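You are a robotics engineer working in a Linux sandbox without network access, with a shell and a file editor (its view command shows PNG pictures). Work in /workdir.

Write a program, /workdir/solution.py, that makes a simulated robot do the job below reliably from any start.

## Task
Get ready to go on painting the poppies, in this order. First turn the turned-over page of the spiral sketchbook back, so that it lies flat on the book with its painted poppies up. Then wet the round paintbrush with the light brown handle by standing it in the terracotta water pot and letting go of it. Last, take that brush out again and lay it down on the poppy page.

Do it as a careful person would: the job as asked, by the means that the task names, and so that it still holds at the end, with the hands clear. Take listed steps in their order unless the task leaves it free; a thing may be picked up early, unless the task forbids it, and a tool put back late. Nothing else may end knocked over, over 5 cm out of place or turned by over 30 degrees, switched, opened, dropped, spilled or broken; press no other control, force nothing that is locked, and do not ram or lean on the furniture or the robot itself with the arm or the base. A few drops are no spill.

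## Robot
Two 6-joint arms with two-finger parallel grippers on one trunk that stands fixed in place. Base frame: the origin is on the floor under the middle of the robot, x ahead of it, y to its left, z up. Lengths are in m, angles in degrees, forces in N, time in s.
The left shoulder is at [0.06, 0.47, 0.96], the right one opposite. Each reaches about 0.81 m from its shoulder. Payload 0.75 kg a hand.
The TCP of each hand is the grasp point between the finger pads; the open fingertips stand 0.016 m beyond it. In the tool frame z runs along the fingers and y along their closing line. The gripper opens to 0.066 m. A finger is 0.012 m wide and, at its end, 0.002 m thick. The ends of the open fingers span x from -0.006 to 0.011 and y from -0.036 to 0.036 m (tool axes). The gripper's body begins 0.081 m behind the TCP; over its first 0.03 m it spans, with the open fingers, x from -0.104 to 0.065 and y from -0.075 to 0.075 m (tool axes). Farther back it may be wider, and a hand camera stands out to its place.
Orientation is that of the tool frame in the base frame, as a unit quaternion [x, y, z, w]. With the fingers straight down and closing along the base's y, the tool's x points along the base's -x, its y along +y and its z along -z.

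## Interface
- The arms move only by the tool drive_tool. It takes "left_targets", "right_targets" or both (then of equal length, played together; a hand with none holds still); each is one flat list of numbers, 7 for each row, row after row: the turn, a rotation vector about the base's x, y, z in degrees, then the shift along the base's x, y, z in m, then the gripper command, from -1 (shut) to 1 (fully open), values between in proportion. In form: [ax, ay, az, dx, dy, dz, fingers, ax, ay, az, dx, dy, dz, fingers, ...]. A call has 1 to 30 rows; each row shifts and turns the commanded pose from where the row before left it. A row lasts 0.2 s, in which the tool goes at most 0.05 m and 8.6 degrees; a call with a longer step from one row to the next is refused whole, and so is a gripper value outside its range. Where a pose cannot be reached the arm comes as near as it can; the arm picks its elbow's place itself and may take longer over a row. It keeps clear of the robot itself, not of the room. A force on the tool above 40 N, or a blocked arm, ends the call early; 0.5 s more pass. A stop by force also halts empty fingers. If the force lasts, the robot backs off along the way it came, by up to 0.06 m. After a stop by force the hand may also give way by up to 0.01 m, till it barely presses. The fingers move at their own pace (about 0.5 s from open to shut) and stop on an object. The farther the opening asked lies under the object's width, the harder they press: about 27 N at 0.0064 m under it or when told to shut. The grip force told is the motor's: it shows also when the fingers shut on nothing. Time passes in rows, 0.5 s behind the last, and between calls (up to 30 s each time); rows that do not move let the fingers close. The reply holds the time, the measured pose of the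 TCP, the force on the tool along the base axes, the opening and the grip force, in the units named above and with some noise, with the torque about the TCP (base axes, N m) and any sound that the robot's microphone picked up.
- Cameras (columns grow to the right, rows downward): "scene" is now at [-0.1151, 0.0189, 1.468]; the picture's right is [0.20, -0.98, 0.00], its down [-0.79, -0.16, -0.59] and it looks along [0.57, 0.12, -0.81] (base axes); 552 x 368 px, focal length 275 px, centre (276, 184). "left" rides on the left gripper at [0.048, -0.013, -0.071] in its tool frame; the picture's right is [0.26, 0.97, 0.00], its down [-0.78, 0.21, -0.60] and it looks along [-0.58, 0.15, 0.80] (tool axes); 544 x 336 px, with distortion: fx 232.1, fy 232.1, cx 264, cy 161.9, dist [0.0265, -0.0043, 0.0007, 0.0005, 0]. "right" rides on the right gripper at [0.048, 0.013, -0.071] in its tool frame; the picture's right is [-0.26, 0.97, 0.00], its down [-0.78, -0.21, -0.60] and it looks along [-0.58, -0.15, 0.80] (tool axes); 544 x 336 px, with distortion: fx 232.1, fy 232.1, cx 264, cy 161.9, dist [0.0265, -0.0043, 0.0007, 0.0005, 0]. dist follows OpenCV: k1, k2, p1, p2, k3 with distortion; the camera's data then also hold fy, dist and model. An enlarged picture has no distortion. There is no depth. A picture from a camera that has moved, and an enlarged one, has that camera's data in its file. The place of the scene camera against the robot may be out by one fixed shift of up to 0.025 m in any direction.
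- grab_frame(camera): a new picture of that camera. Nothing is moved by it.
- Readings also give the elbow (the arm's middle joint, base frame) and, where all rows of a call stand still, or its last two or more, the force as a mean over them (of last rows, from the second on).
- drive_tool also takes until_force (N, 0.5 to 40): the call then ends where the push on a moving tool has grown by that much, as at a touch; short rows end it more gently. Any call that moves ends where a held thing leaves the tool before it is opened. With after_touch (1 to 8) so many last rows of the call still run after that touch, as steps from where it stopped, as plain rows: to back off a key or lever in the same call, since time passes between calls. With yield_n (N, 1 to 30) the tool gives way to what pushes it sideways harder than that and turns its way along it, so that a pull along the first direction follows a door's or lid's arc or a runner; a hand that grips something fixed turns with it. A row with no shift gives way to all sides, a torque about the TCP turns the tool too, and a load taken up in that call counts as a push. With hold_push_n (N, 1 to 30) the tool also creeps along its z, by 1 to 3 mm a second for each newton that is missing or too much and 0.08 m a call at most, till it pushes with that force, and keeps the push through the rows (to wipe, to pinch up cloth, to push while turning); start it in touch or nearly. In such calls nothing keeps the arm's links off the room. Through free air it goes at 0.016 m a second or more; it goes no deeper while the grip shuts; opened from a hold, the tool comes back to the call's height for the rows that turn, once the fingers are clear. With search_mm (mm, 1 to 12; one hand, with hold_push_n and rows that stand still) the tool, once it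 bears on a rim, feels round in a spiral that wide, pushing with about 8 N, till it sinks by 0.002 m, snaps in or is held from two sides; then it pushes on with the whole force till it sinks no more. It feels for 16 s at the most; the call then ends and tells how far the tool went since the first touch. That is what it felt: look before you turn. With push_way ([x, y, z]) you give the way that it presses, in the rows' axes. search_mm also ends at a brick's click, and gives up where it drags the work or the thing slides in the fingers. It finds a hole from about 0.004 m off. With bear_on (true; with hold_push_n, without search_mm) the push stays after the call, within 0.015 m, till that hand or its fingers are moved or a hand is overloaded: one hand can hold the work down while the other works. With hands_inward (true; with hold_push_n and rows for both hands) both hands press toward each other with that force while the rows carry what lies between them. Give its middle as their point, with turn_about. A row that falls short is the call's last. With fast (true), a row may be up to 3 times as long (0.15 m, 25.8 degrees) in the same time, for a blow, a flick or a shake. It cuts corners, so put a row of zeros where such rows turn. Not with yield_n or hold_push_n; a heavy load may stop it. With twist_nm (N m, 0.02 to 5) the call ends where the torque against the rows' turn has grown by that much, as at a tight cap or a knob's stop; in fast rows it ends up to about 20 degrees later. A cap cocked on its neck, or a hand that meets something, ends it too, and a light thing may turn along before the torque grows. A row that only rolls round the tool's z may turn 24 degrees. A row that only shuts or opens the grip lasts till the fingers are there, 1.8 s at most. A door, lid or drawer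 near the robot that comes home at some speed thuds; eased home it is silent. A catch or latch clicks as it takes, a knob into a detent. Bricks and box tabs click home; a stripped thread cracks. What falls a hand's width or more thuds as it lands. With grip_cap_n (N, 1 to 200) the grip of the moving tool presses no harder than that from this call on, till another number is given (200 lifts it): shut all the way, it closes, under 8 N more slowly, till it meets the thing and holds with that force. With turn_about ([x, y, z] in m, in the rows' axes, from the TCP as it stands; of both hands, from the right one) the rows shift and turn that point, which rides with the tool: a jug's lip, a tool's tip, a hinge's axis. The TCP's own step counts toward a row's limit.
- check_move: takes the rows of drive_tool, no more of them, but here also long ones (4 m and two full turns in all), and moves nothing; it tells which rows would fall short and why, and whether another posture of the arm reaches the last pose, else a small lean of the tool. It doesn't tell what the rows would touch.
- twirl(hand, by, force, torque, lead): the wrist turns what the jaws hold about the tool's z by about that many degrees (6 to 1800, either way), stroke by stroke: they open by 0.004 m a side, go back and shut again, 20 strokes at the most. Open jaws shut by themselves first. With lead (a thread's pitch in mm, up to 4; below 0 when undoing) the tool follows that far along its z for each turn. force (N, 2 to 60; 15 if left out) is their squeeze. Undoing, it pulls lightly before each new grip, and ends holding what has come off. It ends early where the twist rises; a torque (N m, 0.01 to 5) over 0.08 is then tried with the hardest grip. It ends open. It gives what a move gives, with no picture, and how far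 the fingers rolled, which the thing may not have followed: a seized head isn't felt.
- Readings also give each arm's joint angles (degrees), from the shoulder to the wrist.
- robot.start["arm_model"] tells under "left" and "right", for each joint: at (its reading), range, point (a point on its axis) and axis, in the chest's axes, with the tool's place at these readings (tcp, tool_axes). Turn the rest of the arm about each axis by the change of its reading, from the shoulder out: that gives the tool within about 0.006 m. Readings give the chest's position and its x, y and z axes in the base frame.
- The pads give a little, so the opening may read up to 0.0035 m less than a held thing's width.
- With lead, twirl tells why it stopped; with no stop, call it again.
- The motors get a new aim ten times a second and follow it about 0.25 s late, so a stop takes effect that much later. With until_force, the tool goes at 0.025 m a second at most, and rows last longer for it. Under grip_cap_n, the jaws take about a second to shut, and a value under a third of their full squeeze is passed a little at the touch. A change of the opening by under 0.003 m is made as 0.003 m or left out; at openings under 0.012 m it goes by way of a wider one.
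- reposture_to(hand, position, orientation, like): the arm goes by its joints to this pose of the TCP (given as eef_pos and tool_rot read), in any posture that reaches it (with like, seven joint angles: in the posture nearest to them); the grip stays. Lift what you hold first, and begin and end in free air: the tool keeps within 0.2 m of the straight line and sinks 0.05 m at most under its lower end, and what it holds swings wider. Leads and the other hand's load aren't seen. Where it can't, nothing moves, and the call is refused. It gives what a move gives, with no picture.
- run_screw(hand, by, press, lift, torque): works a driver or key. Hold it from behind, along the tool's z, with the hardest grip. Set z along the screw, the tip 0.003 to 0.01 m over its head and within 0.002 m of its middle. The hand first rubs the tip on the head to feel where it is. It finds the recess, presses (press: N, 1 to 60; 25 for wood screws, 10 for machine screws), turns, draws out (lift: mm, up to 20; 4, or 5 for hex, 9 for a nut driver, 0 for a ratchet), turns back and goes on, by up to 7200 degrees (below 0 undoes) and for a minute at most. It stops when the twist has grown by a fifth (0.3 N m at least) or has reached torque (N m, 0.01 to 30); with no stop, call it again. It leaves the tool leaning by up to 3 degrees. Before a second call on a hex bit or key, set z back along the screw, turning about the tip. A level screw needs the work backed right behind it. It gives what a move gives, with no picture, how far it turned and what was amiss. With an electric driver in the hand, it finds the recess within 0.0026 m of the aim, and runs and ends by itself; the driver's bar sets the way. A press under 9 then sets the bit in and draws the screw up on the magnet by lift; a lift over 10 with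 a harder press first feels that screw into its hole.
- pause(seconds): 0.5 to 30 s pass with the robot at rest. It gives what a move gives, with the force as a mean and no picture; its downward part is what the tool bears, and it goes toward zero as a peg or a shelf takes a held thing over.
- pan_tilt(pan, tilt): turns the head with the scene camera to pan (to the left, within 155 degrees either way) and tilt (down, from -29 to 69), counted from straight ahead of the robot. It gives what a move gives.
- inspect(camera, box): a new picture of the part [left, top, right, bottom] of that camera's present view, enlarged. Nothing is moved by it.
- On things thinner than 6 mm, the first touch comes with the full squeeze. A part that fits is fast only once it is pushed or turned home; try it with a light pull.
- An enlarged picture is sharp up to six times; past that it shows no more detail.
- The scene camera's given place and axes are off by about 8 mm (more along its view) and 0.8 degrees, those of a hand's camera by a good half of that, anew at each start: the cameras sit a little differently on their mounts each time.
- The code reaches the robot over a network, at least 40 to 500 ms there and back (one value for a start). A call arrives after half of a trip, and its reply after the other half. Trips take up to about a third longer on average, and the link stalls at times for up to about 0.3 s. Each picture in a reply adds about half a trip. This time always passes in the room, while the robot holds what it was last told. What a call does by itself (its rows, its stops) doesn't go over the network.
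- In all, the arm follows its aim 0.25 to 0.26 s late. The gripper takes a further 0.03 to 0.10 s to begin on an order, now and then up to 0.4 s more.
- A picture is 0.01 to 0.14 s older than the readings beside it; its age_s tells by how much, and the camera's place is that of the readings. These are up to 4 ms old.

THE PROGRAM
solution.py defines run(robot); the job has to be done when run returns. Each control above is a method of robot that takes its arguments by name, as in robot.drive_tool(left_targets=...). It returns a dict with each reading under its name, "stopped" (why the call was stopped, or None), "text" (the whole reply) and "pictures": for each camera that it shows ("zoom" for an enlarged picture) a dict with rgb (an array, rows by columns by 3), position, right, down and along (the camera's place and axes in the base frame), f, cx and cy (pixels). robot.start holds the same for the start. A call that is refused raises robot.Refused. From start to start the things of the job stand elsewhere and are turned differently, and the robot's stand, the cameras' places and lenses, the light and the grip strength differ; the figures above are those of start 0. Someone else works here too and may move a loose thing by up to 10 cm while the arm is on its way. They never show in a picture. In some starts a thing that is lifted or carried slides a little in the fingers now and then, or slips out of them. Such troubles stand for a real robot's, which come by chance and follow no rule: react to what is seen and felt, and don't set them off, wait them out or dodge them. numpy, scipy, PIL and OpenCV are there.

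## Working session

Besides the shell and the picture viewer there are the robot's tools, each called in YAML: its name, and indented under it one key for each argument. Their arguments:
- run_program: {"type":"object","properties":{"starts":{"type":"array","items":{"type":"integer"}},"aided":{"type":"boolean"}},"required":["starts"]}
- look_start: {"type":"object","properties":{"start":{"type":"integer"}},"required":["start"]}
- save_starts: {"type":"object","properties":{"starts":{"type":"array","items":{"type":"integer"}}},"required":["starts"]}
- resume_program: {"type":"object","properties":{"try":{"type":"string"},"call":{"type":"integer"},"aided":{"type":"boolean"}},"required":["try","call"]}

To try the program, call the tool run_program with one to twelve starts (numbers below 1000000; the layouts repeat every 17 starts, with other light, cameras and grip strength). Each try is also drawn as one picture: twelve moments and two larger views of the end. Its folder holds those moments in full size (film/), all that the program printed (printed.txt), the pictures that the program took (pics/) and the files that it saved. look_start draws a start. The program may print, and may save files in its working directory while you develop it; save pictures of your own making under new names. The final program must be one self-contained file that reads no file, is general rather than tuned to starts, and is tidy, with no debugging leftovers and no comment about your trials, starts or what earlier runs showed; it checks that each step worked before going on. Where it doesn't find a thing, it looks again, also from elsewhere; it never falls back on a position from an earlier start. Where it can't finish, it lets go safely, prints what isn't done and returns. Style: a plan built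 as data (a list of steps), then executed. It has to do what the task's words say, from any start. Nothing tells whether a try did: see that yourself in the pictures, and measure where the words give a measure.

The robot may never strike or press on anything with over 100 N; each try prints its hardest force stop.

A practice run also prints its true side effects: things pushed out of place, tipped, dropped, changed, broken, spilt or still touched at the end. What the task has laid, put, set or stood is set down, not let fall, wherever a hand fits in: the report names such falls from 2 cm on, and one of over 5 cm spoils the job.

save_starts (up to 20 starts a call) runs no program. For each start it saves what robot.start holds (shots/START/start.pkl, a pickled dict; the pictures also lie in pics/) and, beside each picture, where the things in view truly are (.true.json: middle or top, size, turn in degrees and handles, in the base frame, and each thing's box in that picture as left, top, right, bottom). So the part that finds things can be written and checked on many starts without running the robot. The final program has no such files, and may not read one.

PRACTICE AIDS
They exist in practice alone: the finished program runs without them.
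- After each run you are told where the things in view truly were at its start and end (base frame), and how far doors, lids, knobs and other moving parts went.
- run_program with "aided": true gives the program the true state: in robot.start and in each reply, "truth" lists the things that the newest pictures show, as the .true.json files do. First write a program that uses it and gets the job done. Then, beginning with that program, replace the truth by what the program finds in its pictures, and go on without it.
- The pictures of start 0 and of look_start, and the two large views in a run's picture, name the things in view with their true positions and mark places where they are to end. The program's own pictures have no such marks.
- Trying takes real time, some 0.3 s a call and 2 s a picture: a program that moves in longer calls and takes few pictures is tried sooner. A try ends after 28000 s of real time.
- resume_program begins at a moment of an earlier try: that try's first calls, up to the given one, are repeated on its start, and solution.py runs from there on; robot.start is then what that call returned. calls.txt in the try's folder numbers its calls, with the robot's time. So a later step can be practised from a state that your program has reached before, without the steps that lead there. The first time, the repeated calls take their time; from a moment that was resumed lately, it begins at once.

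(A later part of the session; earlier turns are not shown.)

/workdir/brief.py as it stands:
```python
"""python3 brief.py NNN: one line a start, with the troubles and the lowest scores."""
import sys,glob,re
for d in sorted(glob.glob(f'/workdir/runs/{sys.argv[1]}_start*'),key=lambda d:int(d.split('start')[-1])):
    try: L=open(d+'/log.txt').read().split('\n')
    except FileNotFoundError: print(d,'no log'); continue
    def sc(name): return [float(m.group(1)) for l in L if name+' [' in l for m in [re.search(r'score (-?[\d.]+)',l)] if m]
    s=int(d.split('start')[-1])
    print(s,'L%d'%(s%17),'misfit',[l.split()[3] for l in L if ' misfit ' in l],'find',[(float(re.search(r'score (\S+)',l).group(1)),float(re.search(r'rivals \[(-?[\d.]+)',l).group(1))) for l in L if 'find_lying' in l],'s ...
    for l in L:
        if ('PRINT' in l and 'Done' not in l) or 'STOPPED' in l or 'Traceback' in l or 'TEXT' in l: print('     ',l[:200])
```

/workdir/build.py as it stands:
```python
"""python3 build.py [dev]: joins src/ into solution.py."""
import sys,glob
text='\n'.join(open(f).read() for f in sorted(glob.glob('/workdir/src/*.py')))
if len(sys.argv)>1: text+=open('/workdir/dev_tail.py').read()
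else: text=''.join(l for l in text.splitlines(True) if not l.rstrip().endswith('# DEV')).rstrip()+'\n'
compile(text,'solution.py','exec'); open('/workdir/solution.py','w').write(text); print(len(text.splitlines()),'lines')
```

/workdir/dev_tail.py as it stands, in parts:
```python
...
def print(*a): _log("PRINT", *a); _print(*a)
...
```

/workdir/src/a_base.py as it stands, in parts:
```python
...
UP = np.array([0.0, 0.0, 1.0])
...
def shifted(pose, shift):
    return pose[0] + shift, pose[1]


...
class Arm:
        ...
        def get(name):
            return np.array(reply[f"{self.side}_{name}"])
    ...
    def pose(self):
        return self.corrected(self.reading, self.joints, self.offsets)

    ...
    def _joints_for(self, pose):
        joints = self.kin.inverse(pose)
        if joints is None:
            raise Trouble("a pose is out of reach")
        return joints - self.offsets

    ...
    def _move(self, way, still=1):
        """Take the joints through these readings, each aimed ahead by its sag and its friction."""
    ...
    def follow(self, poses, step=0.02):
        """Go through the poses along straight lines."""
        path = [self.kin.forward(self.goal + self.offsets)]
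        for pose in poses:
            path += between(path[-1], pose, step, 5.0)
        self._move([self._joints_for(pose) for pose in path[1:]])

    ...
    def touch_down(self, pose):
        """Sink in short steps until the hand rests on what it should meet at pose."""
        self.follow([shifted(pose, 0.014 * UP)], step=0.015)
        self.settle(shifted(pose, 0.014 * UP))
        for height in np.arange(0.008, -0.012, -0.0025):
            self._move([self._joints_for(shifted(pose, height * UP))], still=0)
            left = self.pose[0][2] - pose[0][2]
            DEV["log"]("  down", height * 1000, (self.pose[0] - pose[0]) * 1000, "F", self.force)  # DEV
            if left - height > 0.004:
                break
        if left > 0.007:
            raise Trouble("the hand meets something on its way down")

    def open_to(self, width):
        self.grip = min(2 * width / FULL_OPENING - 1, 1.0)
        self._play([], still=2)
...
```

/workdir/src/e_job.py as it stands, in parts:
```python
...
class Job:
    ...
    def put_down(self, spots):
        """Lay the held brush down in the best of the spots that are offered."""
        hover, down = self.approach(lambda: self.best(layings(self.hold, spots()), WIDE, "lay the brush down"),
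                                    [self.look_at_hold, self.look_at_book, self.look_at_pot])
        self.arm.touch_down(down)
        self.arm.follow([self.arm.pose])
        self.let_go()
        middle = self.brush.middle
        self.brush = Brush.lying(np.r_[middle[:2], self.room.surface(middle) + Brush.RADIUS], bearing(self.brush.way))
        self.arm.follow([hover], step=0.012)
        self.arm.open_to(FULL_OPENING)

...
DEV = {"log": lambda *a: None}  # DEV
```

```bash
cd /workdir && cat src/b_cam.py
```

```text
# ---------------------------------------------------------------- pictures

BLACK = (-3.0, 0.0, 0.0)


def tones(rgb):
    """Log brightness, red against blue, and green against both."""
    log = np.log(rgb.astype(np.float32) + 8)
    return np.stack([log.mean(-1), log[..., 0] - log[..., 2], log[..., 1] - (log[..., 0] + log[..., 2]) / 2], -1)


def ramp(values, zero, one):
    return np.clip((values - zero) / (one - zero), 0, 1)


def blur(image, sigma):
    return cv2.GaussianBlur(image, (0, 0), sigma)


def lookup(image, pixels, outside=0):
    flat = np.clip(pixels.reshape(-1, 2), -10, 10000).astype(np.float32)
    padded = np.zeros((-(-len(flat) // 1024), 1024, 2), np.float32)
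    padded.reshape(-1, 2)[:len(flat)] = flat
    values = cv2.remap(image, padded, None, cv2.INTER_LINEAR, borderValue=outside)
    return values.reshape((-1,) + image.shape[2:])[:len(flat)].reshape(pixels.shape[:-1] + image.shape[2:])


class View:
    """A picture without distortion, and the pose of its camera (as given, and as corrected)."""

    def __init__(self, picture):
        self.rgb = np.ascontiguousarray(picture["rgb"])
        self.f = np.array([picture["f"], picture.get("fy", picture["f"])])
        self.centre = np.array([picture["cx"], picture["cy"]]) - 0.5
        if picture.get("dist") is not None:
            lens = np.array([[self.f[0], 0, self.centre[0]], [0, self.f[1], self.centre[1]], [0, 0, 1]])
            self.rgb = cv2.undistort(self.rgb, lens, np.asarray(picture["dist"], float))
        axes = np.column_stack([picture["right"], picture["down"], picture["along"]])
        self.given = np.asarray(picture["position"], float), Rotation.from_matrix(axes).as_matrix()
        self.pos, self.rot = self.given

    @cached_property
    def tone(self):
        """The tones against those of the picture's palest parts: the table and the paper."""
        tone, pale = tones(self.rgb), self.rgb.min(-1)
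        return tone - np.median(tone[pale >= np.percentile(pale, 70)], 0)

    def project(self, points):
        local = (np.asarray(points) - self.pos) @ self.rot
        return local[..., :2] / np.maximum(local[..., 2:], 1e-4) * self.f + self.centre

    def on_plane(self, pixels, height):
        flat = (np.asarray(pixels, float) - self.centre) / self.f
        rays = np.concatenate([flat, np.ones_like(flat[..., :1])], -1) @ self.rot.T
        return self.pos + rays * (height - self.pos[2]) / np.minimum(rays[..., 2:], -1e-6)

    def sample(self, points):
        """The tones in which the points show; those outside the picture are black."""
        return lookup(self.tone, self.project(points), BLACK)

    def across(self, points, along):
        """Unit vectors square to the lines of sight to the points and to a direction."""
        sideways = np.cross(points - self.pos, along)
        return sideways / np.linalg.norm(sideways, axis=-1, keepdims=True)


CELL = 0.0015  # a pixel of the view from above


def disk(radius):
    return cv2.getStructuringElement(cv2.MORPH_ELLIPSE, (2 * int(round(radius / CELL)) + 1,) * 2)


class Overhead(View):
    """The scene camera's pictures joined into one that looks straight down on the table."""

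    def __init__(self, views, area, height):
        (x0, x1), (y0, y1) = area
        eye, shape = views[0].pos, (int((x1 - x0) / CELL), int((y1 - y0) / CELL))
        super().__init__(dict(rgb=np.zeros(shape + (3,), np.float32), position=eye, f=(eye[2] - height) / CELL,
                              cx=(y1 - eye[1]) / CELL, cy=(x1 - eye[0]) / CELL,
                              right=[0, -1, 0], down=[-1, 0, 0], along=[0, 0, -1]))
        self.height = height
        self.points = self.on_plane(np.indices(shape)[::-1].transpose(1, 2, 0), height)
        weights = np.zeros(shape, np.float32)
        for view in views:
            inner = np.pad(np.ones(np.subtract(view.rgb.shape[:2], 4), np.uint8), 2)
            pixels = view.project(self.points)
            weight = lookup(np.minimum(cv2.distanceTransform(inner, cv2.DIST_C, 3), 10), pixels)
            self.rgb += lookup(view.rgb, pixels) * weight[..., None]
            weights += weight
        self.rgb /= np.maximum(weights, 1e-6)[..., None]
        self.seen = weights > 0.5

    @cached_property
    def things(self):
        """Where something bulky hides the pale table, or the table ends."""
        tone = blur(self.tone, 1)
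        odd = ((tone[..., 0] < -0.55) | (tone[..., 1] > 0.35) | (tone[..., 2] < -0.14)).astype(np.uint8)
        odd = cv2.morphologyEx(odd, cv2.MORPH_CLOSE, disk(0.003))
        bulky = cv2.morphologyEx(odd, cv2.MORPH_OPEN, disk(0.011))
        return (odd & cv2.dilate(bulky, disk(0.012)) > 0) | ~self.seen


def finger_mask(view):
    """The black fingers and the border of a hand camera's picture."""
    light = blur(view.rgb.max(2), 1)
    dark = cv2.morphologyEx((light < 0.42 * np.percentile(light, 85)).astype(np.uint8),
                            cv2.MORPH_OPEN, np.ones((7, 7), np.uint8))
    dark[:2] = dark[-2:] = dark[:, :2] = dark[:, -2:] = 1
    return cv2.dilate(dark, np.ones((9, 9), np.uint8)) > 0


class Marks:
    """The paint marks on the bare table, by which a hand camera tells where it is."""

    PATCH = 12  # pixels from a mark to the edge of its patch

    def __init__(self, overhead, raised):
        self.overhead = overhead
        self.texture = self._texture(overhead.rgb, overhead.seen)
        taken = cv2.dilate((overhead.things | raised).astype(np.uint8), np.ones((2 * self.PATCH + 3,) * 2, np.uint8),
                           borderType=cv2.BORDER_CONSTANT, borderValue=1)
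        strength = sum(cv2.cornerMinEigenVal(np.ascontiguousarray(self.texture[..., k]), self.PATCH)
                       for k in range(3)) * (taken == 0)
        self.cells = []
        while len(self.cells) < 700 and strength.max() > 1e-6:
            self.cells.append(cv2.minMaxLoc(strength)[3])
            cv2.circle(strength, self.cells[-1], self.PATCH, 0, -1)

    @staticmethod
    def _texture(image, seen):
        weight = seen.astype(np.float32)
        tone = tones(image) * np.float32([0.5, 1, 1.5]) * weight[..., None]
        fine, coarse = (blur(tone, sigma) / np.maximum(blur(weight, sigma), 1e-3)[..., None] for sigma in (1, 5.3))
        return np.clip(fine - coarse, -0.12, 0.12) * weight[..., None]

    def _match(self, view, radius):
        top_view, half, reach = self.overhead, self.PATCH, int(radius / CELL)
        pixels = view.project(top_view.points)
        coarseness = ((top_view.points - view.pos) ** 2).sum(2) / (view.pos[2] - top_view.height) / view.f[0]
        seen = (lookup((~finger_mask(view)).astype(np.float32), pixels) > 0.98) & (coarseness < 0.007)
        texture = self._texture(lookup(view.rgb, pixels), seen)
        cover = cv2.blur(seen.astype(np.float32), (2 * half + 1,) * 2, borderType=cv2.BORDER_CONSTANT)
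        whole = (cover > 0.9).astype(np.uint8)
        near = cv2.dilate(whole, disk(radius / 2))
        pairs = []
        for x, y in (cell for cell in self.cells if near[cell[::-1]]):
            left, top = max(x - half - reach, 0), max(y - half - reach, 0)
            fit = cv2.matchTemplate(texture[top:y + half + reach + 1, left:x + half + reach + 1],
                                    self.texture[y - half:y + half + 1, x - half:x + half + 1], cv2.TM_CCOEFF_NORMED)
            rows, columns = fit.shape
            _, best, _, (i, j) = cv2.minMaxLoc(fit, whole[top + half:, left + half:][:rows, :columns].copy())
            if best > 0.55 and 0 < i < columns - 1 and 0 < j < rows - 1 and best >= fit[j - 1:j + 2, i - 1:i + 2].max():
                di, dj = (0.5 * (a - c) / min(a - 2 * b + c, -1e-6)
                          for a, b, c in (fit[j, i - 1:i + 2], fit[j - 1:j + 2, i]))
                pairs.append([left + half + i + di, top + half + j + dj, x, y])
        places = top_view.on_plane(np.reshape(pairs, (-1, 2, 2)), top_view.height)
        return view.project(places[:, 0]), places[:, 1]

    def locate(self, view):
        """The pixels at which a hand camera sees marks, and those marks; None if it sees too few."""
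        def misses(error):
            view.pos, view.rot = start[0] + error[3:] * 0.03, spin(error[:3] * 4.5) @ start[1]
            return view.project(marks) - pixels

        start, error = (view.pos, view.rot), np.zeros(6)
        for radius, allowed in ((0.06, 4.8), (0.015, 1.8), (0.006, 1.2)):
            pixels, marks = self._match(view, radius)
            if len(marks) < 12:
                return None
            flat = view.on_plane(pixels, self.overhead.height)
            good = cv2.estimateAffine2D(np.float32(flat[:, :2]), np.float32(marks[:, :2]),
                                        ransacReprojThreshold=allowed / 400)[1].ravel() > 0
            for _ in range(2):
                error = least_squares(lambda e: np.r_[misses(e)[good].ravel() * 2.4 / allowed, e],
                                      error, loss="cauchy").x
                good = np.linalg.norm(misses(error), axis=1) < allowed
        return (pixels[good], marks[good]) if good.sum() >= max(12, 0.6 * len(good)) else None


# The corners of the open fingertips in the tool frame, and the way each juts out in the picture.
FINGER_CORNERS = [([0.0092, -0.0333, 0.016], [0.3, -1.0]), ([0.0092, 0.0333, 0.016], [-1.0, -1.0]),
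                  ([-0.0007, -0.0333, 0.016], [1.0, -0.1]), ([-0.0007, 0.0333, 0.016], [-1.0, 0.3])]

Sighting = namedtuple("Sighting", "view joints reading pixels marks")


class Eyes:
    """The scene camera and the working hand's camera, brought into line with that arm."""

    # Expected errors: joints, hand camera (turn, shift), scene camera (turn, shift), table height.
    SPREAD = np.repeat([2.0, 0.5, 0.004, 0.8, 0.016, 0.03], [6, 3, 3, 3, 3, 1])
    PLAY = np.repeat([0.2, 0.001], 3)  # what the hand's pose may be off by besides, at each sighting

    def __init__(self, robot, arm):
        self.robot, self.arm = robot, arm
        self.errors = np.zeros(len(self.SPREAD))
        self.wide = None

    def aim_head(self, pan, tilt):
        self.robot.pan_tilt(pan=pan, tilt=tilt)
        self.wide = View(self.robot.grab_frame(camera="scene")["pictures"]["scene"])

    def place_scene(self, view, errors=None):
        errors = self.errors if errors is None else errors
        view.pos, view.rot = view.given[0] + errors[15:18], spin(errors[12:15]) @ view.given[1]
        return view

    def place_hand(self, view, joints, errors=None):
        errors = self.errors if errors is None else errors
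        pos, rot = view.given
        view.pos, view.rot = self.arm.corrected((pos + rot @ errors[9:12], rot @ spin(errors[6:9])), joints, errors[:6])
        return view

    def _zoom(self, camera, wide, pixels, least):
        """An enlarged picture of a camera's view that holds these pixels."""
        size = np.array(wide.rgb.shape[1::-1], float)
        low, high = np.clip(pixels.min(0), 0, size), np.clip(pixels.max(0), 0, size)
        half = size / 2 * min(max(((high - low) / size).max(), least), 1.0)
        middle = np.clip((low + high) / 2, half, size - half)
        box = [int(round(value)) for value in (*(middle - half), *(middle + half))]
        return View(self.robot.inspect(camera=camera, box=box)["pictures"]["zoom"])

    def scene(self, centre, radius):
        """The scene camera's enlarged picture of a ball of room."""
        wide = self.place_scene(self.wide)
        rim = centre + radius * np.vstack([wide.rot.T[:2], -wide.rot.T[:2]])
        return self.place_scene(self._zoom("scene", wide, wide.project(rim), 1 / 6))

    def scene_tiles(self, area, height):
        """Enlarged pictures of the scene camera that cover a level area."""
        wide = self.place_scene(self.wide)
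        size = np.array(wide.rgb.shape[1::-1], float)
        corners = np.clip(wide.project([[x, y, height] for x, y in product(*area)]), 0, size)
        low, high = corners.min(0), corners.max(0)
        counts = np.ceil((high - low) / (size * wide.f[0] / 800)).astype(int)
        span = (high - low) / counts
        return [self.place_scene(self._zoom("scene", wide, low + span * [[i - 0.03, j - 0.03], [i + 1.03, j + 1.03]], 1 / 6))
                for i, j in product(*map(range, counts))]

    def hand(self):
        view = View(self.robot.grab_frame(camera=self.arm.side)["pictures"][self.arm.side])
        return self.place_hand(view, self.arm.joints)

    @staticmethod
    def _in_tool(sighting, errors):
        """The sighting's view, its camera placed in the tool frame."""
        view, (tcp, axes) = sighting.view, sighting.reading
        pos, rot = view.given
        view.pos, view.rot = axes.T @ (pos + rot @ errors[9:12] - tcp), axes.T @ rot @ spin(errors[6:9])
        return view

    def _finger_pixels(self, sightings):
        """Where the fingertips' corners show, in the outline that is dark in all the pictures."""
        light = np.max([s.view.rgb.max(2) / np.percentile(s.view.rgb.max(2), 85) for s in sightings], 0)
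        light = cv2.resize(np.float32(light), None, fx=4, fy=4, interpolation=cv2.INTER_CUBIC)
        _, labels, sizes, _ = cv2.connectedComponentsWithStats((light < 0.63).astype(np.uint8))
        dark = (np.argwhere((light < 0.63) & (sizes[labels, cv2.CC_STAT_AREA] > 50000))[:, ::-1] + 0.5) / 4 - 0.5
        view, found = self._in_tool(sightings[0], 0 * self.errors), []
        for corner, way in FINGER_CORNERS:
            pixel = view.project(corner) if len(found) < 2 else (
                found[-2] + view.project(corner) - view.project(FINGER_CORNERS[len(found) - 2][0]))
            for radius in ((45, 10) if len(found) < 2 else (10,)):
                near = dark[np.linalg.norm(dark - pixel, axis=1) < radius]
                pixel = near[np.argmax(near @ way)] if len(near) else pixel
            found.append(pixel)
        return np.array(found)

    def calibrate(self, sightings, height):
        """Fit all the errors to the sightings; gives the table's height, or None if they do not agree."""
        fingers, corners = self._finger_pixels(sightings), np.array([c for c, _ in FINGER_CORNERS])
        scene, count = self.wide, len(self.SPREAD)
        scene.pos, scene.rot = scene.given
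        in_scene = [scene.project(s.marks) for s in sightings]

        def misses(scaled):
            errors = scaled[:count] * self.SPREAD
            self.place_scene(scene, errors)
            parts = [np.mean([self._in_tool(s, errors).project(corners) for s in sightings], 0) - fingers]
            for sighting, pixels, play in zip(sightings, in_scene, scaled[count:].reshape(-1, 6) * self.PLAY):
                view = self.place_hand(sighting.view, sighting.joints, errors)
                view.pos, view.rot = view.pos + play[3:], spin(play[:3]) @ view.rot
                parts.append(view.project(scene.on_plane(pixels, height + errors[18])) - sighting.pixels)
            return np.concatenate(parts).ravel()

        fit = least_squares(lambda scaled: np.r_[misses(scaled) / 0.7, scaled], np.zeros(count + 6 * len(sightings)))
        misfit = np.sqrt(np.mean(misses(fit.x) ** 2))
        DEV["log"]("misfit", misfit, "errors", fit.x[:count], "play", np.abs(fit.x[count:]).max(), "fingers", misses(fit.x)[:8])  # DEV
        if misfit > 0.6 or np.abs(fit.x[:count]).max() > 5:
            return None
        self.errors = fit.x[:count] * self.SPREAD
        self.arm.offsets = self.errors[:6]
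        return height + self.errors[18]
```

```bash
cd /workdir && grep -E '==|find_book|HEARD' runs/017_start102/log.txt | cut -c1-170; ls runs/017_start102 runs/017_start102/film; sed -n '/== lay the brush on/,$p' runs/017_start102/log.txt | cut -c1-170
```

```text
   0.0 #0   == move the hands out of the view
   3.5 #2   == bring the cameras into line with the arm
   6.2 #11  find_book [0] hinge [415.7  59.4 761. ] yaw -61.5 ang 152.3 [0.34, 0.77, 0.0, 0.65, 0.0, 0.0, 1.4] 
  47.3 #30  == find the sketchbook, the pot and the brush
  54.2 #38  find_book [2] hinge [431.   64.2 760.1] yaw -60.6 ang 149.8 [0.32, 0.83, 0.0, 0.81, 0.0, 0.68, 1.6] 
  54.2 #39  == raise the poppy page with the left hand
  68.0 #42  find_book [7] hinge [431.   64.4 760.1] yaw -60.6 ang 149.9 [0.29, 0.83, 0.0, 0.78, 0.0, 0.48, 1.62] 
  73.0 #44  find_book [8] hinge [431.8  64.9 760.1] yaw -61.1 ang 116.4 [0.28, 0.83, 0.0, 0.83, 0.0, 0.77, 1.51] 
  73.0 #44  == bring the page down with the right hand
  95.5 #52      HEARD heard: thud
 111.6 #63  find_book [9] hinge [433.7  65.2 760.1] yaw -61.2 ang 0.0 [0.46, 0.84, 0.44, 0.84, 0.0, 0.36] 
 111.6 #64  == lay the brush ready to be taken by its handle
 142.9 #85  find_book [17] hinge [433.6  65.2 760.1] yaw -61.2 ang 0.0 [0.45, 0.84, 0.46, 0.84, 0.0, 0.0] 
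 157.6 #102 == take the brush by its handle
 174.7 #121 == stand the brush in the pot and let go of it
 195.1 #138 == take the brush out again
 207.3 #148 == lay the brush on the poppy page
 215.2 #153 find_book [33] hinge [433.   65.9 760.1] yaw -61.3 ang 0.0 [0.0, 0.62, 0.0, 0.0, 0.0, 0.62] 
 238.8 #174 find_book [36] hinge [434.6  70.8 760.1] yaw -61.5 ang 0.0 [0.47, 0.84, 0.0, 0.84, 0.0, 0.0] 
runs/017_start102:
calls.txt
film
film.png
lag.pkl
log.txt
pics
printed.txt
rec.pkl
solution.py

runs/017_start102/film:
00_0s.png
01_12s.png
02_36s.png
03_47s.png
04_68s.png
05_89s.png
06_110s.png
07_131s.png
08_159s.png
09_180s.png
10_214s.png
11_244s.png
 207.3 #148 == lay the brush on the poppy page
 215.2 #150   r settle miss [-0.6 -1.1 -0.5] turn 0.2 lead [-0.1  0.5  0.6 -0.1 -0.2  0.2] q [  58.   48.   58.  -22.   73. -115.]
 215.2 #152 fit_held [32] mid [27.7  0.2 68.2] az -180.0 el -70.3 score -0.064 [-48.7   1.7  -0.2  -2.6]
 215.2 #153 find_book [33] hinge [433.   65.9 760.1] yaw -61.3 ang 0.0 [0.0, 0.62, 0.0, 0.0, 0.0, 0.62] 
 215.2 #154 find_pot [34] None [0.0, 0.62, 0.0, 0.0, 0.0, 0.62] [0.49, 0.1, 0.26] 
 215.2 #155 find_pot [35] None [0.0, 0.62, 0.0, 0.0, 0.0, 0.62] [0.05, 0.06, 0.05] 
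 218.4 #156   r follow miss [ 0.8 -1.7 -0.3] w 3.0 F [2.4 3.9 4.5]
 218.4 #156   r settle miss [ 0.8 -1.7 -0.3] turn 0.1 lead [ 0.1  1.1  0.6 -0.2 -0.2  0.2] q [  59.   53.   60.  -23.   66. -112.]
 219.2 #157   down 8.0000 [-0.9  1.8  8.6] F [1.8 3.6 5.3]
 219.9 #158   down 5.5000 [-1.1  2.   5.8] F [1.4 3.2 4.1]
 220.7 #159   down 3.0000 [-1.3  1.3  3.4] F [4.7 7.4 4.7]
 221.5 #160   down 0.5000 [-1.   1.6  3.3] F [-0.7  0.5  9.1]
 222.3 #161   down -2.0000 [-0.9  1.7  3.1] F [-6.7 -8.8  9.7]
 223.3 #162   r follow miss [-0.1 -0.  -0.4] w 3.0 F [ 2.5  2.5 -4.5]
 224.4 #163   r open_to 30 -> 29.7
 226.4 #164   r follow miss [ 0.6 -0.9  0.1] w 30.0 F [-1.2 -0.9 -8.2]
 227.9 #165   r open_to 66 -> 66.0
 229.0 #166   r open_to 66 -> 66.0
 238.8 #174 find_book [36] hinge [434.6  70.8 760.1] yaw -61.5 ang 0.0 [0.47, 0.84, 0.0, 0.84, 0.0, 0.0] 
 238.8 #174 find_pot [37] foot [ 397.1 -292.8  749.1] [0.98, 0.13, 0.17] 
 238.8 #174 find_lying [38] mid [497.7 -25.8 752.6] az -179.9 el 0.0 score 0.424 rivals [0.227, 0.215] 
 238.8 #175 fit_standing [39] mid [ 418.9 -260.1  838.1] az 4.9 el 76.3 score 0.078 
 238.8 #175 fit_lying [40] mid [487.  -25.5 767.1] az -179.9 el 0.0 score 0.449 
 238.8 #175 PRINT Done: the page is turned back, and the wetted brush lies on it.
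```

```bash
cd /workdir && cp solution.py /tmp/sol_dev.py && cat > solution.py <<'EOF'
import numpy as np
def run(robot):
    def say(tag,r): print(tag, r["clock"], np.round(np.array(r["right_eef_pos"])*1000,1), r["right_ft_force"], r["right_moment"], r["right_width"], r["right_grip_force"], r.get("stopped"))
    say("start", robot.start)
    for w in (0.022,0.022,0.018,0.014,0.0):
        r=robot.drive_tool(right_targets=[0,0,0,0,0,0,2*w/0.066-1]); say(w,r)
    for i in range(3):
        r=robot.pause(seconds=0.5); say("p",r)
EOF
```

```text
(no output)
```

resume_program:
  try: "017_start103"
  call: 117
  aided: true

```text
start 103: the program ran to its end; ended at 189 s after 8 calls; force stops 0; side effects: brush is still touched; picture: runs/018_start103/film.png
truly, at the start (base frame, m): poppy page middle [0.437, 0.155, 0.811], turned to 152.0 degrees (shut 0.0, open 160.0); round paintbrush middle [0.602, -0.24, 0.753], turned -90.0 degrees; terracotta water pot middle [0.463, -0.344, 0.795], turned 72.0 degrees; sketchbook middle [0.534, -0.022, 0.761], turned -61.0 degrees; palette lid middle [0.466, 0.262, 0.754], turned -84.0 degrees; paint palette middle [0.467, 0.267, 0.765], turned -84.0 degrees
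truly, at the end (base frame, m): poppy page middle [0.539, -0.033, 0.765], turned to -0.0 degrees (shut 0.0, open 160.0); round paintbrush middle [0.577, -0.266, 0.753], turned 45.0 degrees; terracotta water pot middle [0.463, -0.344, 0.795], turned 72.0 degrees; sketchbook middle [0.534, -0.022, 0.761], turned -61.0 degrees; poppy study card middle [0.7, -0.33, 0.75], turned -86.0 degrees; cordless hair dryer middle [0.536, -0.539, 0.779], turned -90.0 degrees; deep yellow paint tube middle [0.757, -0.023, 0.755], turned -75.0 degrees; orange paint tube middle [0.737, 0.005, 0.754], turned -82.0 degrees; lemon yellow paint tube middle [0.752, -0.006, 0.757], turned -80.0 degrees; blank watercolour card middle [0.83, -0.34, 0.75], turned -93.0 degrees; bamboo slats middle [0.871, -0.189, 0.763], turned to 62.3 degrees (shut 62.0, open 0.0); bamboo slats middle [0.871, -0.174, 0.751], turned to 0.0 degrees (shut 30.0, open 0.0); bamboo slats middle [0.871, -0.17, 0.764], turned to 2.3 degrees (shut 30.0, open 0.0); bamboo slats middle [0.871, -0.153, 0.759], turned to 33.7 degrees (shut 34.0, open 0.0); bamboo slats middle [0.871, -0.14, 0.751], turned to -0.0 degrees (shut 30.0, open 0.0); bamboo slats middle [0.871, -0.137, 0.754], turned to -33.7 degrees (shut -34.0, open 0.0)
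truly, parts that move: poppy page turns from 0 (shut) to 160 (open) degrees: 152 at the start, -0 to 152 on the way, -0 at the end; bamboo slats turns from 115 (shut) to 0 (open) degrees: 115.5 at the start, 115.5 to 115.5 on the way, 115.5 at the end; bamboo slats turns from 62 (shut) to 0 (open) degrees: 62.3 at the start, 62.3 to 62.3 on the way, 62.3 at the end; bamboo slats turns from 30 (shut) to 0 (open) degrees: 2.3 at the start, 2.3 to 2.3 on the way, 2.3 at the end; bamboo slats turns from 30 (shut) to 0 (open) degrees: 0 at the start, 0 to 0 on the way, 0 at the end; bamboo slats turns from 34 (shut) to 0 (open) degrees: 33.7 at the start, 33.7 to 33.7 on the way, 33.7 at the end; bamboo slats turns from 30 (shut) to 0 (open) degrees: -0 at the start, -0 to -0 on the way, -0 at the end; bamboo slats turns from -34 (shut) to 0 (open) degrees: -33.7 at the start, -33.7 to -33.7 on the way, -33.7 at the end
start 181.6 [ 530.5 -219.4  766.1] [-14.9, -8.6, 13.3] [-0.44, 0.48, -0.23] 0.023 3.7 None
0.022 182.4 [ 530.7 -219.3  766.2] [-15.7, -8.2, 12.8] [-0.43, 0.48, -0.25] 0.0227 3.3 None
0.022 183.1 [ 530.9 -219.3  766.2] [-15.1, -8.2, 12.5] [-0.39, 0.49, -0.23] 0.0227 3.1 None
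0.018 183.9 [ 531.3 -219.1  766.1] [-6.7, -1.4, 13.3] [-0.53, 0.62, -0.27] 0.0192 5.0 None
0.014 184.8 [ 531.7 -219.1  766.1] [-15.9, -10.6, 11.3] [-0.14, 0.28, -0.12] 0.015 2.9 None
0.0 185.8 [ 532.9 -218.8  766. ] [-15.0, -8.6, 9.4] [-0.24, 0.2, -0.19] 0.0035 33.3 None
p 186.9 [ 533.1 -218.7  766. ] [-13.4, -8.6, 10.1] [-0.15, 0.22, -0.16] 0.0035 33.0 None
p 187.9 [ 533.3 -218.6  766. ] [-9.3, -5.4, 9.7] [-0.14, 0.22, -0.12] 0.0035 32.7 None
p 189.0 [ 533.2 -218.5  766. ] [-9.7, -6.0, 8.7] [-0.15, 0.22, -0.12] 0.0035 33.2 None
```

```bash
cd /workdir && python3 - <<'EOF'
import re
p='src/a_base.py'; s=open(p).read()
s=s.replace('''        """Sink in short steps until the hand rests on what it should meet at pose."""''','''        """Sink in short steps until the hand meets what it should at pose, and rest lightly on that."""''')
s=s.replace('''            if left - height > 0.004:
                break
        if left > 0.007:
''','''            if left - height > 0.004:
                break
        self.goal = self._joints_for(shifted(self.pose, -0.002 * UP))
        self._move([self.goal], still=0)
        DEV["log"]("  rest", (self.pose[0] - pose[0]) * 1000, "F", self.force)  # DEV
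        if left > 0.007:
''')
open(p,'w').write(s)
p='src/e_job.py'; s=open(p).read()
s=s.replace('''        self.arm.follow([self.arm.pose])
''','')
open(p,'w').write(s)
p='brief.py'; s=open(p).read()
s=s.replace(" or 'TEXT' in l:"," or ('TEXT' in l and not l.rstrip().endswith(\" N']\")):")
open(p,'w').write(s)
EOF
python3 build.py dev
```

```text
1648 lines
```

run_program:
  starts: [107,108,110,111,113,114,116,117]
  aided: true

```text
start 107: the program ran to its end; ended at 299 s after 206 calls; force stops 0; side effects: none; picture: runs/019_start107/film.png
truly, at the start (base frame, m): poppy page middle [0.437, 0.105, 0.811], turned to 152.0 degrees (shut 0.0, open 160.0); round paintbrush middle [0.602, -0.29, 0.753], turned -90.0 degrees; terracotta water pot middle [0.467, -0.399, 0.795], turned 170.0 degrees; sketchbook middle [0.534, -0.072, 0.761], turned -61.0 degrees; pencil sketch middle [0.514, 0.491, 0.75], its own corners [[0.397, 0.63, 0.751], [0.422, 0.334, 0.75], [0.631, 0.352, 0.75], [0.606, 0.648, 0.75]], 100% lying open; paint palette middle [0.467, 0.217, 0.765], turned -84.0 degrees; palette lid middle [0.466, 0.212, 0.754], turned -84.0 degrees; cordless hair dryer middle [0.536, -0.589, 0.779], turned -90.0 degrees
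truly, at the end (base frame, m): poppy page middle [0.54, -0.087, 0.765], turned to -0.0 degrees (shut 0.0, open 160.0); round paintbrush middle [0.535, -0.083, 0.77], turned 91.0 degrees; terracotta water pot middle [0.467, -0.399, 0.795], turned 170.0 degrees; sketchbook middle [0.534, -0.076, 0.761], turned -60.0 degrees; pencil sketch middle [0.514, 0.491, 0.75], its own corners [[0.397, 0.63, 0.751], [0.422, 0.334, 0.75], [0.631, 0.352, 0.75], [0.606, 0.648, 0.75]], 100% lying open; dryer switch middle [0.536, -0.548, 0.795], slid to -0.0 (shut 0.0, open 0.012)
truly, parts that move: poppy page turns from 0 (shut) to 160 (open) degrees: 152 at the start, -0 to 152 on the way, -0 at the end; dryer switch slides from 0 (shut) to 12 (open) mm: -0 at the start, -0 to -0 on the way, -0 at the end; bamboo slats turns from 115 (shut) to 0 (open) degrees: 115.5 at the start, 115.5 to 115.5 on the way, 115.5 at the end; bamboo slats turns from 62 (shut) to 0 (open) degrees: 62.3 at the start, 62.3 to 62.3 on the way, 62.3 at the end; bamboo slats turns from 30 (shut) to 0 (open) degrees: 2.3 at the start, 2.3 to 2.3 on the way, 2.3 at the end; bamboo slats turns from 34 (shut) to 0 (open) degrees: 33.7 at the start, 33.7 to 33.7 on the way, 33.7 at the end; bamboo slats turns from 30 (shut) to 0 (open) degrees: -0 at the start, -0 to -0 on the way, -0 at the end; bamboo slats turns from 30 (shut) to 0 (open) degrees: -0 at the start, -0 to -0 on the way, -0 at the end
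Could not lay the brush on the poppy page: the hand meets something on its way down
Done: the page is turned back, and the wetted brush lies on it.

start 108: the program ran to its end; ended at 352 s after 212 calls; force stops 0; side effects: none; picture: runs/019_start108/film.png
truly, at the start (base frame, m): poppy page middle [0.487, 0.105, 0.811], turned to 152.0 degrees (shut 0.0, open 160.0); round paintbrush middle [0.652, -0.29, 0.753], turned -90.0 degrees; terracotta water pot middle [0.577, -0.43, 0.795], turned -95.0 degrees; sketchbook middle [0.584, -0.072, 0.761], turned -61.0 degrees; palette lid middle [0.516, 0.212, 0.754], turned -84.0 degrees; paint palette middle [0.517, 0.217, 0.765], turned -84.0 degrees
truly, at the end (base frame, m): poppy page middle [0.59, -0.08, 0.765], turned to -0.0 degrees (shut 0.0, open 160.0); round paintbrush middle [0.598, -0.097, 0.77], turned 105.0 degrees; terracotta water pot middle [0.577, -0.43, 0.795], turned -95.0 degrees; sketchbook middle [0.584, -0.069, 0.761], turned -62.0 degrees
truly, parts that move: poppy page turns from 0 (shut) to 160 (open) degrees: 152 at the start, -0 to 152 on the way, -0 at the end; dryer switch slides from 0 (shut) to 12 (open) mm: -0 at the start, -0 to -0 on the way, -0 at the end; bamboo slats turns from 115 (shut) to 0 (open) degrees: 115.5 at the start, 115.5 to 115.5 on the way, 115.5 at the end; bamboo slats turns from 62 (shut) to 0 (open) degrees: 62.3 at the start, 62.3 to 62.3 on the way, 62.3 at the end; bamboo slats turns from 30 (shut) to 0 (open) degrees: 2.3 at the start, 2.3 to 2.3 on the way, 2.3 at the end; bamboo slats turns from 30 (shut) to 0 (open) degrees: 0 at the start, 0 to 0 on the way, 0 at the end; bamboo slats turns from 34 (shut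) to 0 (open) degrees: 33.7 at the start, 33.7 to 33.7 on the way, 33.7 at the end; bamboo slats turns from 30 (shut) to 0 (open) degrees: -0 at the start, -0 to -0 on the way, -0 at the end
Could not lay the brush ready to be taken by its handle: the hand meets something on its way down
Done: the page is turned back, and the wetted brush lies on it.

start 110: the program ran to its end; ended at 263 s after 177 calls; force stops 0; side effects: none; picture: runs/019_start110/film.png
truly, at the start (base frame, m): poppy page middle [0.437, 0.155, 0.811], turned to 152.0 degrees (shut 0.0, open 160.0); round paintbrush middle [0.602, -0.24, 0.753], turned -90.0 degrees; terracotta water pot middle [0.527, -0.347, 0.795], turned 45.0 degrees; sketchbook middle [0.534, -0.022, 0.761], turned -61.0 degrees; palette lid middle [0.466, 0.262, 0.754], turned -84.0 degrees; paint palette middle [0.467, 0.267, 0.765], turned -84.0 degrees
truly, at the end (base frame, m): poppy page middle [0.541, -0.034, 0.765], turned to -0.0 degrees (shut 0.0, open 160.0); round paintbrush middle [0.547, -0.047, 0.77], turned 119.0 degrees; terracotta water pot middle [0.527, -0.347, 0.795], turned 45.0 degrees; sketchbook middle [0.535, -0.023, 0.761], turned -61.0 degrees; dryer switch middle [0.536, -0.498, 0.795], slid to -0.0 (shut 0.0, open 0.012)
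truly, parts that move: poppy page turns from 0 (shut) to 160 (open) degrees: 152 at the start, -0 to 152 on the way, -0 at the end; dryer switch slides from 0 (shut) to 12 (open) mm: -0 at the start, -0 to -0 on the way, -0 at the end; bamboo slats turns from 115 (shut) to 0 (open) degrees: 115.5 at the start, 115.5 to 115.5 on the way, 115.5 at the end; bamboo slats turns from 62 (shut) to 0 (open) degrees: 62.3 at the start, 62.3 to 62.3 on the way, 62.3 at the end; bamboo slats turns from 30 (shut) to 0 (open) degrees: 2.3 at the start, 2.3 to 2.3 on the way, 2.3 at the end; bamboo slats turns from 30 (shut) to 0 (open) degrees: 0 at the start, 0 to 0 on the way, 0 at the end; bamboo slats turns from 34 (shut) to 0 (open) degrees: 33.7 at the start, 33.7 to 33.7 on the way, 33.7 at the end; bamboo slats turns from 30 (shut) to 0 (open) degrees: -0 at the start, -0 to -0 on the way, -0 at the end
Done: the page is turned back, and the wetted brush lies on it.

start 111: the program ran to its end; ended at 270 s after 179 calls; force stops 0; side effects: none; picture: runs/019_start111/film.png
truly, at the start (base frame, m): poppy page middle [0.437, 0.155, 0.811], turned to 152.0 degrees (shut 0.0, open 160.0); round paintbrush middle [0.602, -0.24, 0.753], turned -90.0 degrees; terracotta water pot middle [0.564, -0.359, 0.795], turned 59.0 degrees; sketchbook middle [0.534, -0.022, 0.761], turned -61.0 degrees; palette lid middle [0.466, 0.262, 0.754], turned -84.0 degrees; paint palette middle [0.467, 0.267, 0.765], turned -84.0 degrees
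truly, at the end (base frame, m): poppy page middle [0.54, -0.037, 0.765], turned to -0.0 degrees (shut 0.0, open 160.0); round paintbrush middle [0.536, -0.035, 0.77], turned 91.0 degrees; terracotta water pot middle [0.564, -0.359, 0.795], turned 59.0 degrees; sketchbook middle [0.534, -0.026, 0.761], turned -60.0 degrees; dryer switch middle [0.536, -0.498, 0.795], slid to -0.0 (shut 0.0, open 0.012)
truly, parts that move: poppy page turns from 0 (shut) to 160 (open) degrees: 152 at the start, -0 to 152 on the way, -0 at the end; dryer switch slides from 0 (shut) to 12 (open) mm: -0 at the start, -0 to -0 on the way, -0 at the end; bamboo slats turns from 115 (shut) to 0 (open) degrees: 115.5 at the start, 115.5 to 115.5 on the way, 115.5 at the end; bamboo slats turns from 62 (shut) to 0 (open) degrees: 62.3 at the start, 62.3 to 62.3 on the way, 62.3 at the end; bamboo slats turns from 30 (shut) to 0 (open) degrees: 2.3 at the start, 2.3 to 2.3 on the way, 2.3 at the end; bamboo slats turns from 30 (shut) to 0 (open) degrees: 0 at the start, 0 to 0 on the way, 0 at the end; bamboo slats turns from 34 (shut) to 0 (open) degrees: 33.7 at the start, 33.7 to 33.7 on the way, 33.7 at the end; bamboo slats turns from 30 (shut) to 0 (open) degrees: -0 at the start, -0 to -0 on the way, -0 at the end
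Done: the page is turned back, and the wetted brush lies on it.

start 113: the program ran to its end; ended at 317 s after 196 calls; force stops 0; side effects: none; picture: runs/019_start113/film.png
truly, at the start (base frame, m): poppy page middle [0.437, 0.155, 0.811], turned to 152.0 degrees (shut 0.0, open 160.0); round paintbrush middle [0.602, -0.24, 0.753], turned -90.0 degrees; terracotta water pot middle [0.554, -0.353, 0.795], turned -37.0 degrees; sketchbook middle [0.534, -0.022, 0.761], turned -61.0 degrees; palette lid middle [0.466, 0.262, 0.754], turned -84.0 degrees; paint palette middle [0.467, 0.267, 0.765], turned -84.0 degrees
truly, at the end (base frame, m): poppy page middle [0.54, -0.034, 0.765], turned to -0.0 degrees (shut 0.0, open 160.0); round paintbrush middle [0.534, -0.033, 0.77], turned 89.0 degrees; terracotta water pot middle [0.554, -0.353, 0.795], turned -37.0 degrees; sketchbook middle [0.534, -0.023, 0.761], turned -61.0 degrees; poppy study card middle [0.7, -0.33, 0.75], turned -86.0 degrees; blank watercolour card middle [0.83, -0.34, 0.75], turned -93.0 degrees; bamboo slats middle [0.871, -0.189, 0.763], turned to 62.3 degrees (shut 62.0, open 0.0); bamboo slats middle [0.871, -0.2, 0.757], turned to 115.5 degrees (shut 115.0, open 0.0); deep yellow paint tube middle [0.757, -0.023, 0.755], turned -75.0 degrees; bamboo slats middle [0.871, -0.17, 0.764], turned to 2.3 degrees (shut 30.0, open 0.0); bamboo slats middle [0.871, -0.174, 0.751], turned to 0.0 degrees (shut 30.0, open 0.0); bamboo slats middle [0.871, -0.153, 0.759], turned to 33.7 degrees (shut 34.0, open 0.0); dryer switch middle [0.536, -0.498, 0.795], slid to -0.0 (shut 0.0, open 0.012); lemon yellow paint tube middle [0.752, -0.006, 0.757], turned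 -80.0 degrees; orange paint tube middle [0.737, 0.005, 0.754], turned -82.0 degrees; bamboo slats middle [0.871, -0.137, 0.754], turned to -33.7 degrees (shut -34.0, open 0.0)
truly, parts that move: poppy page turns from 0 (shut) to 160 (open) degrees: 152 at the start, -0 to 152 on the way, -0 at the end; dryer switch slides from 0 (shut) to 12 (open) mm: -0 at the start, -0 to -0 on the way, -0 at the end; bamboo slats turns from 115 (shut) to 0 (open) degrees: 115.5 at the start, 115.5 to 115.5 on the way, 115.5 at the end; bamboo slats turns from 62 (shut) to 0 (open) degrees: 62.3 at the start, 62.3 to 62.3 on the way, 62.3 at the end; bamboo slats turns from 30 (shut) to 0 (open) degrees: 2.3 at the start, 2.3 to 2.3 on the way, 2.3 at the end; bamboo slats turns from 30 (shut) to 0 (open) degrees: 0 at the start, 0 to 0 on the way, 0 at the end; bamboo slats turns from 34 (shut) to 0 (open) degrees: 33.7 at the start, 33.7 to 33.7 on the way, 33.7 at the end; bamboo slats turns from 30 (shut) to 0 (open) degrees: -0 at the start, -0 to -0 on the way, -0 at the end
Done: the page is turned back, and the wetted brush lies on it.

start 114: the program ran to its end; ended at 301 s after 179 calls; force stops 0; side effects: none; picture: runs/019_start114/film.png
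truly, at the start (base frame, m): poppy page middle [0.437, 0.105, 0.811], turned to 152.0 degrees (shut 0.0, open 160.0); round paintbrush middle [0.602, -0.29, 0.753], turned -90.0 degrees; terracotta water pot middle [0.553, -0.42, 0.795], turned -137.0 degrees; sketchbook middle [0.534, -0.072, 0.761], turned -61.0 degrees; palette lid middle [0.466, 0.212, 0.754], turned -84.0 degrees; paint palette middle [0.467, 0.217, 0.765], turned -84.0 degrees; cordless hair dryer middle [0.536, -0.589, 0.779], turned -90.0 degrees
truly, at the end (base frame, m): poppy page middle [0.539, -0.083, 0.765], turned to -0.0 degrees (shut 0.0, open 160.0); round paintbrush middle [0.537, -0.079, 0.77], turned 90.0 degrees; terracotta water pot middle [0.553, -0.42, 0.795], turned -137.0 degrees; sketchbook middle [0.534, -0.072, 0.761], turned -61.0 degrees; dryer switch middle [0.536, -0.548, 0.795], slid to -0.0 (shut 0.0, open 0.012); pencil sketch middle [0.514, 0.491, 0.75], its own corners [[0.397, 0.63, 0.751], [0.422, 0.334, 0.75], [0.631, 0.352, 0.75], [0.606, 0.648, 0.75]], 100% lying open
truly, parts that move: poppy page turns from 0 (shut) to 160 (open) degrees: 152 at the start, -0 to 152 on the way, -0 at the end; dryer switch slides from 0 (shut) to 12 (open) mm: -0 at the start, -0 to -0 on the way, -0 at the end; bamboo slats turns from 115 (shut) to 0 (open) degrees: 115.5 at the start, 115.5 to 115.5 on the way, 115.5 at the end; bamboo slats turns from 62 (shut) to 0 (open) degrees: 62.3 at the start, 62.3 to 62.3 on the way, 62.3 at the end; bamboo slats turns from 30 (shut) to 0 (open) degrees: 2.3 at the start, 2.3 to 2.3 on the way, 2.3 at the end; bamboo slats turns from 30 (shut) to 0 (open) degrees: 0 at the start, 0 to 0 on the way, 0 at the end;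 bamboo slats turns from 34 (shut) to 0 (open) degrees: 33.7 at the start, 33.7 to 33.7 on the way, 33.7 at the end; bamboo slats turns from 30 (shut) to 0 (open) degrees: -0 at the start, -0 to -0 on the way, -0 at the end
Done: the page is turned back, and the wetted brush lies on it.

start 116: the program ran to its end; ended at 302 s after 184 calls; force stops 0; side effects: none; picture: runs/019_start116/film.png
truly, at the start (base frame, m): poppy page middle [0.437, 0.105, 0.811], turned to 152.0 degrees (shut 0.0, open 160.0); round paintbrush middle [0.602, -0.29, 0.753], turned -90.0 degrees; terracotta water pot middle [0.446, -0.34, 0.795], turned -166.0 degrees; sketchbook middle [0.534, -0.072, 0.761], turned -61.0 degrees; palette lid middle [0.466, 0.212, 0.754], turned -84.0 degrees; paint palette middle [0.467, 0.217, 0.765], turned -84.0 degrees
truly, at the end (base frame, m): poppy page middle [0.542, -0.078, 0.765], turned to -0.0 degrees (shut 0.0, open 160.0); round paintbrush middle [0.537, -0.077, 0.77], turned 91.0 degrees; terracotta water pot middle [0.446, -0.34, 0.795], turned -166.0 degrees; sketchbook middle [0.536, -0.067, 0.761], turned -62.0 degrees; dryer switch middle [0.536, -0.548, 0.795], slid to -0.0 (shut 0.0, open 0.012); pencil sketch middle [0.514, 0.491, 0.75], its own corners [[0.397, 0.63, 0.751], [0.422, 0.334, 0.75], [0.631, 0.352, 0.75], [0.606, 0.648, 0.75]], 100% lying open
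truly, parts that move: poppy page turns from 0 (shut) to 160 (open) degrees: 152 at the start, -0 to 152 on the way, -0 at the end; dryer switch slides from 0 (shut) to 12 (open) mm: -0 at the start, -0 to -0 on the way, -0 at the end; bamboo slats turns from 62 (shut) to 0 (open) degrees: 62.3 at the start, 62.3 to 62.3 on the way, 62.3 at the end; bamboo slats turns from 30 (shut) to 0 (open) degrees: 2.3 at the start, 2.3 to 2.3 on the way, 2.3 at the end; bamboo slats turns from 30 (shut) to 0 (open) degrees: 0 at the start, 0 to 0 on the way, 0 at the end; bamboo slats turns from 34 (shut) to 0 (open) degrees: 33.7 at the start, 33.7 to 33.7 on the way, 33.7 at the end; bamboo slats turns from 30 (shut) to 0 (open) degrees: -0 at the start, -0 to -0 on the way, -0 at the end; bamboo slats turns from -34 (shut) to 0 (open) degrees: -33.7 at the start, -33.7 to -33.7 on the way, -33.7 at the end
Done: the page is turned back, and the wetted brush lies on it.

start 117: the program ran to its end; ended at 371 s after 189 calls; force stops 0; side effects: none; picture: runs/019_start117/film.png
truly, at the start (base frame, m): poppy page middle [0.437, 0.155, 0.811], turned to 152.0 degrees (shut 0.0, open 160.0); round paintbrush middle [0.602, -0.24, 0.753], turned -90.0 degrees; terracotta water pot middle [0.512, -0.333, 0.795], turned -44.0 degrees; sketchbook middle [0.534, -0.022, 0.761], turned -61.0 degrees; palette lid middle [0.466, 0.262, 0.754], turned -84.0 degrees; paint palette middle [0.467, 0.267, 0.765], turned -84.0 degrees
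truly, at the end (base frame, m): poppy page middle [0.539, -0.037, 0.765], turned to -0.0 degrees (shut 0.0, open 160.0); round paintbrush middle [0.535, -0.035, 0.77], turned -89.0 degrees; terracotta water pot middle [0.512, -0.333, 0.795], turned -44.0 degrees; sketchbook middle [0.533, -0.027, 0.761], turned -61.0 degrees; poppy study card middle [0.7, -0.33, 0.75], turned -86.0 degrees; deep yellow paint tube middle [0.757, -0.023, 0.755], turned -75.0 degrees; blank watercolour card middle [0.83, -0.34, 0.75], turned -93.0 degrees; bamboo slats middle [0.871, -0.189, 0.763], turned to 62.3 degrees (shut 62.0, open 0.0); bamboo slats middle [0.871, -0.17, 0.764], turned to 2.3 degrees (shut 30.0, open 0.0); bamboo slats middle [0.871, -0.2, 0.757], turned to 115.5 degrees (shut 115.0, open 0.0); lemon yellow paint tube middle [0.752, -0.006, 0.757], turned -80.0 degrees; bamboo slats middle [0.871, -0.196, 0.751], turned to -0.0 degrees (shut 30.0, open 0.0); bamboo slats middle [0.871, -0.153, 0.759], turned to 33.7 degrees (shut 34.0, open 0.0); bamboo slats middle [0.871, -0.174, 0.751], turned to 0.0 degrees (shut 30.0, open 0.0); orange paint tube middle [0.737, 0.005, 0.754], turned -82.0 degrees; bamboo slats middle [0.871, -0.137, 0.754], turned to -33.7 degrees (shut -34.0, open 0.0)
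truly, parts that move: poppy page turns from 0 (shut) to 160 (open) degrees: 152 at the start, -0 to 152 on the way, -0 at the end; dryer switch slides from 0 (shut) to 12 (open) mm: -0 at the start, -0 to -0 on the way, -0 at the end; bamboo slats turns from 115 (shut) to 0 (open) degrees: 115.5 at the start, 115.5 to 115.5 on the way, 115.5 at the end; bamboo slats turns from 62 (shut) to 0 (open) degrees: 62.3 at the start, 62.3 to 62.3 on the way, 62.3 at the end; bamboo slats turns from 30 (shut) to 0 (open) degrees: 2.3 at the start, 2.3 to 2.3 on the way, 2.3 at the end; bamboo slats turns from 30 (shut) to 0 (open) degrees: 0 at the start, 0 to 0 on the way, 0 at the end; bamboo slats turns from 34 (shut) to 0 (open) degrees: 33.7 at the start, 33.7 to 33.7 on the way, 33.7 at the end; bamboo slats turns from 30 (shut) to 0 (open) degrees: -0 at the start, -0 to -0 on the way, -0 at the end
Done: the page is turned back, and the wetted brush lies on it.
```

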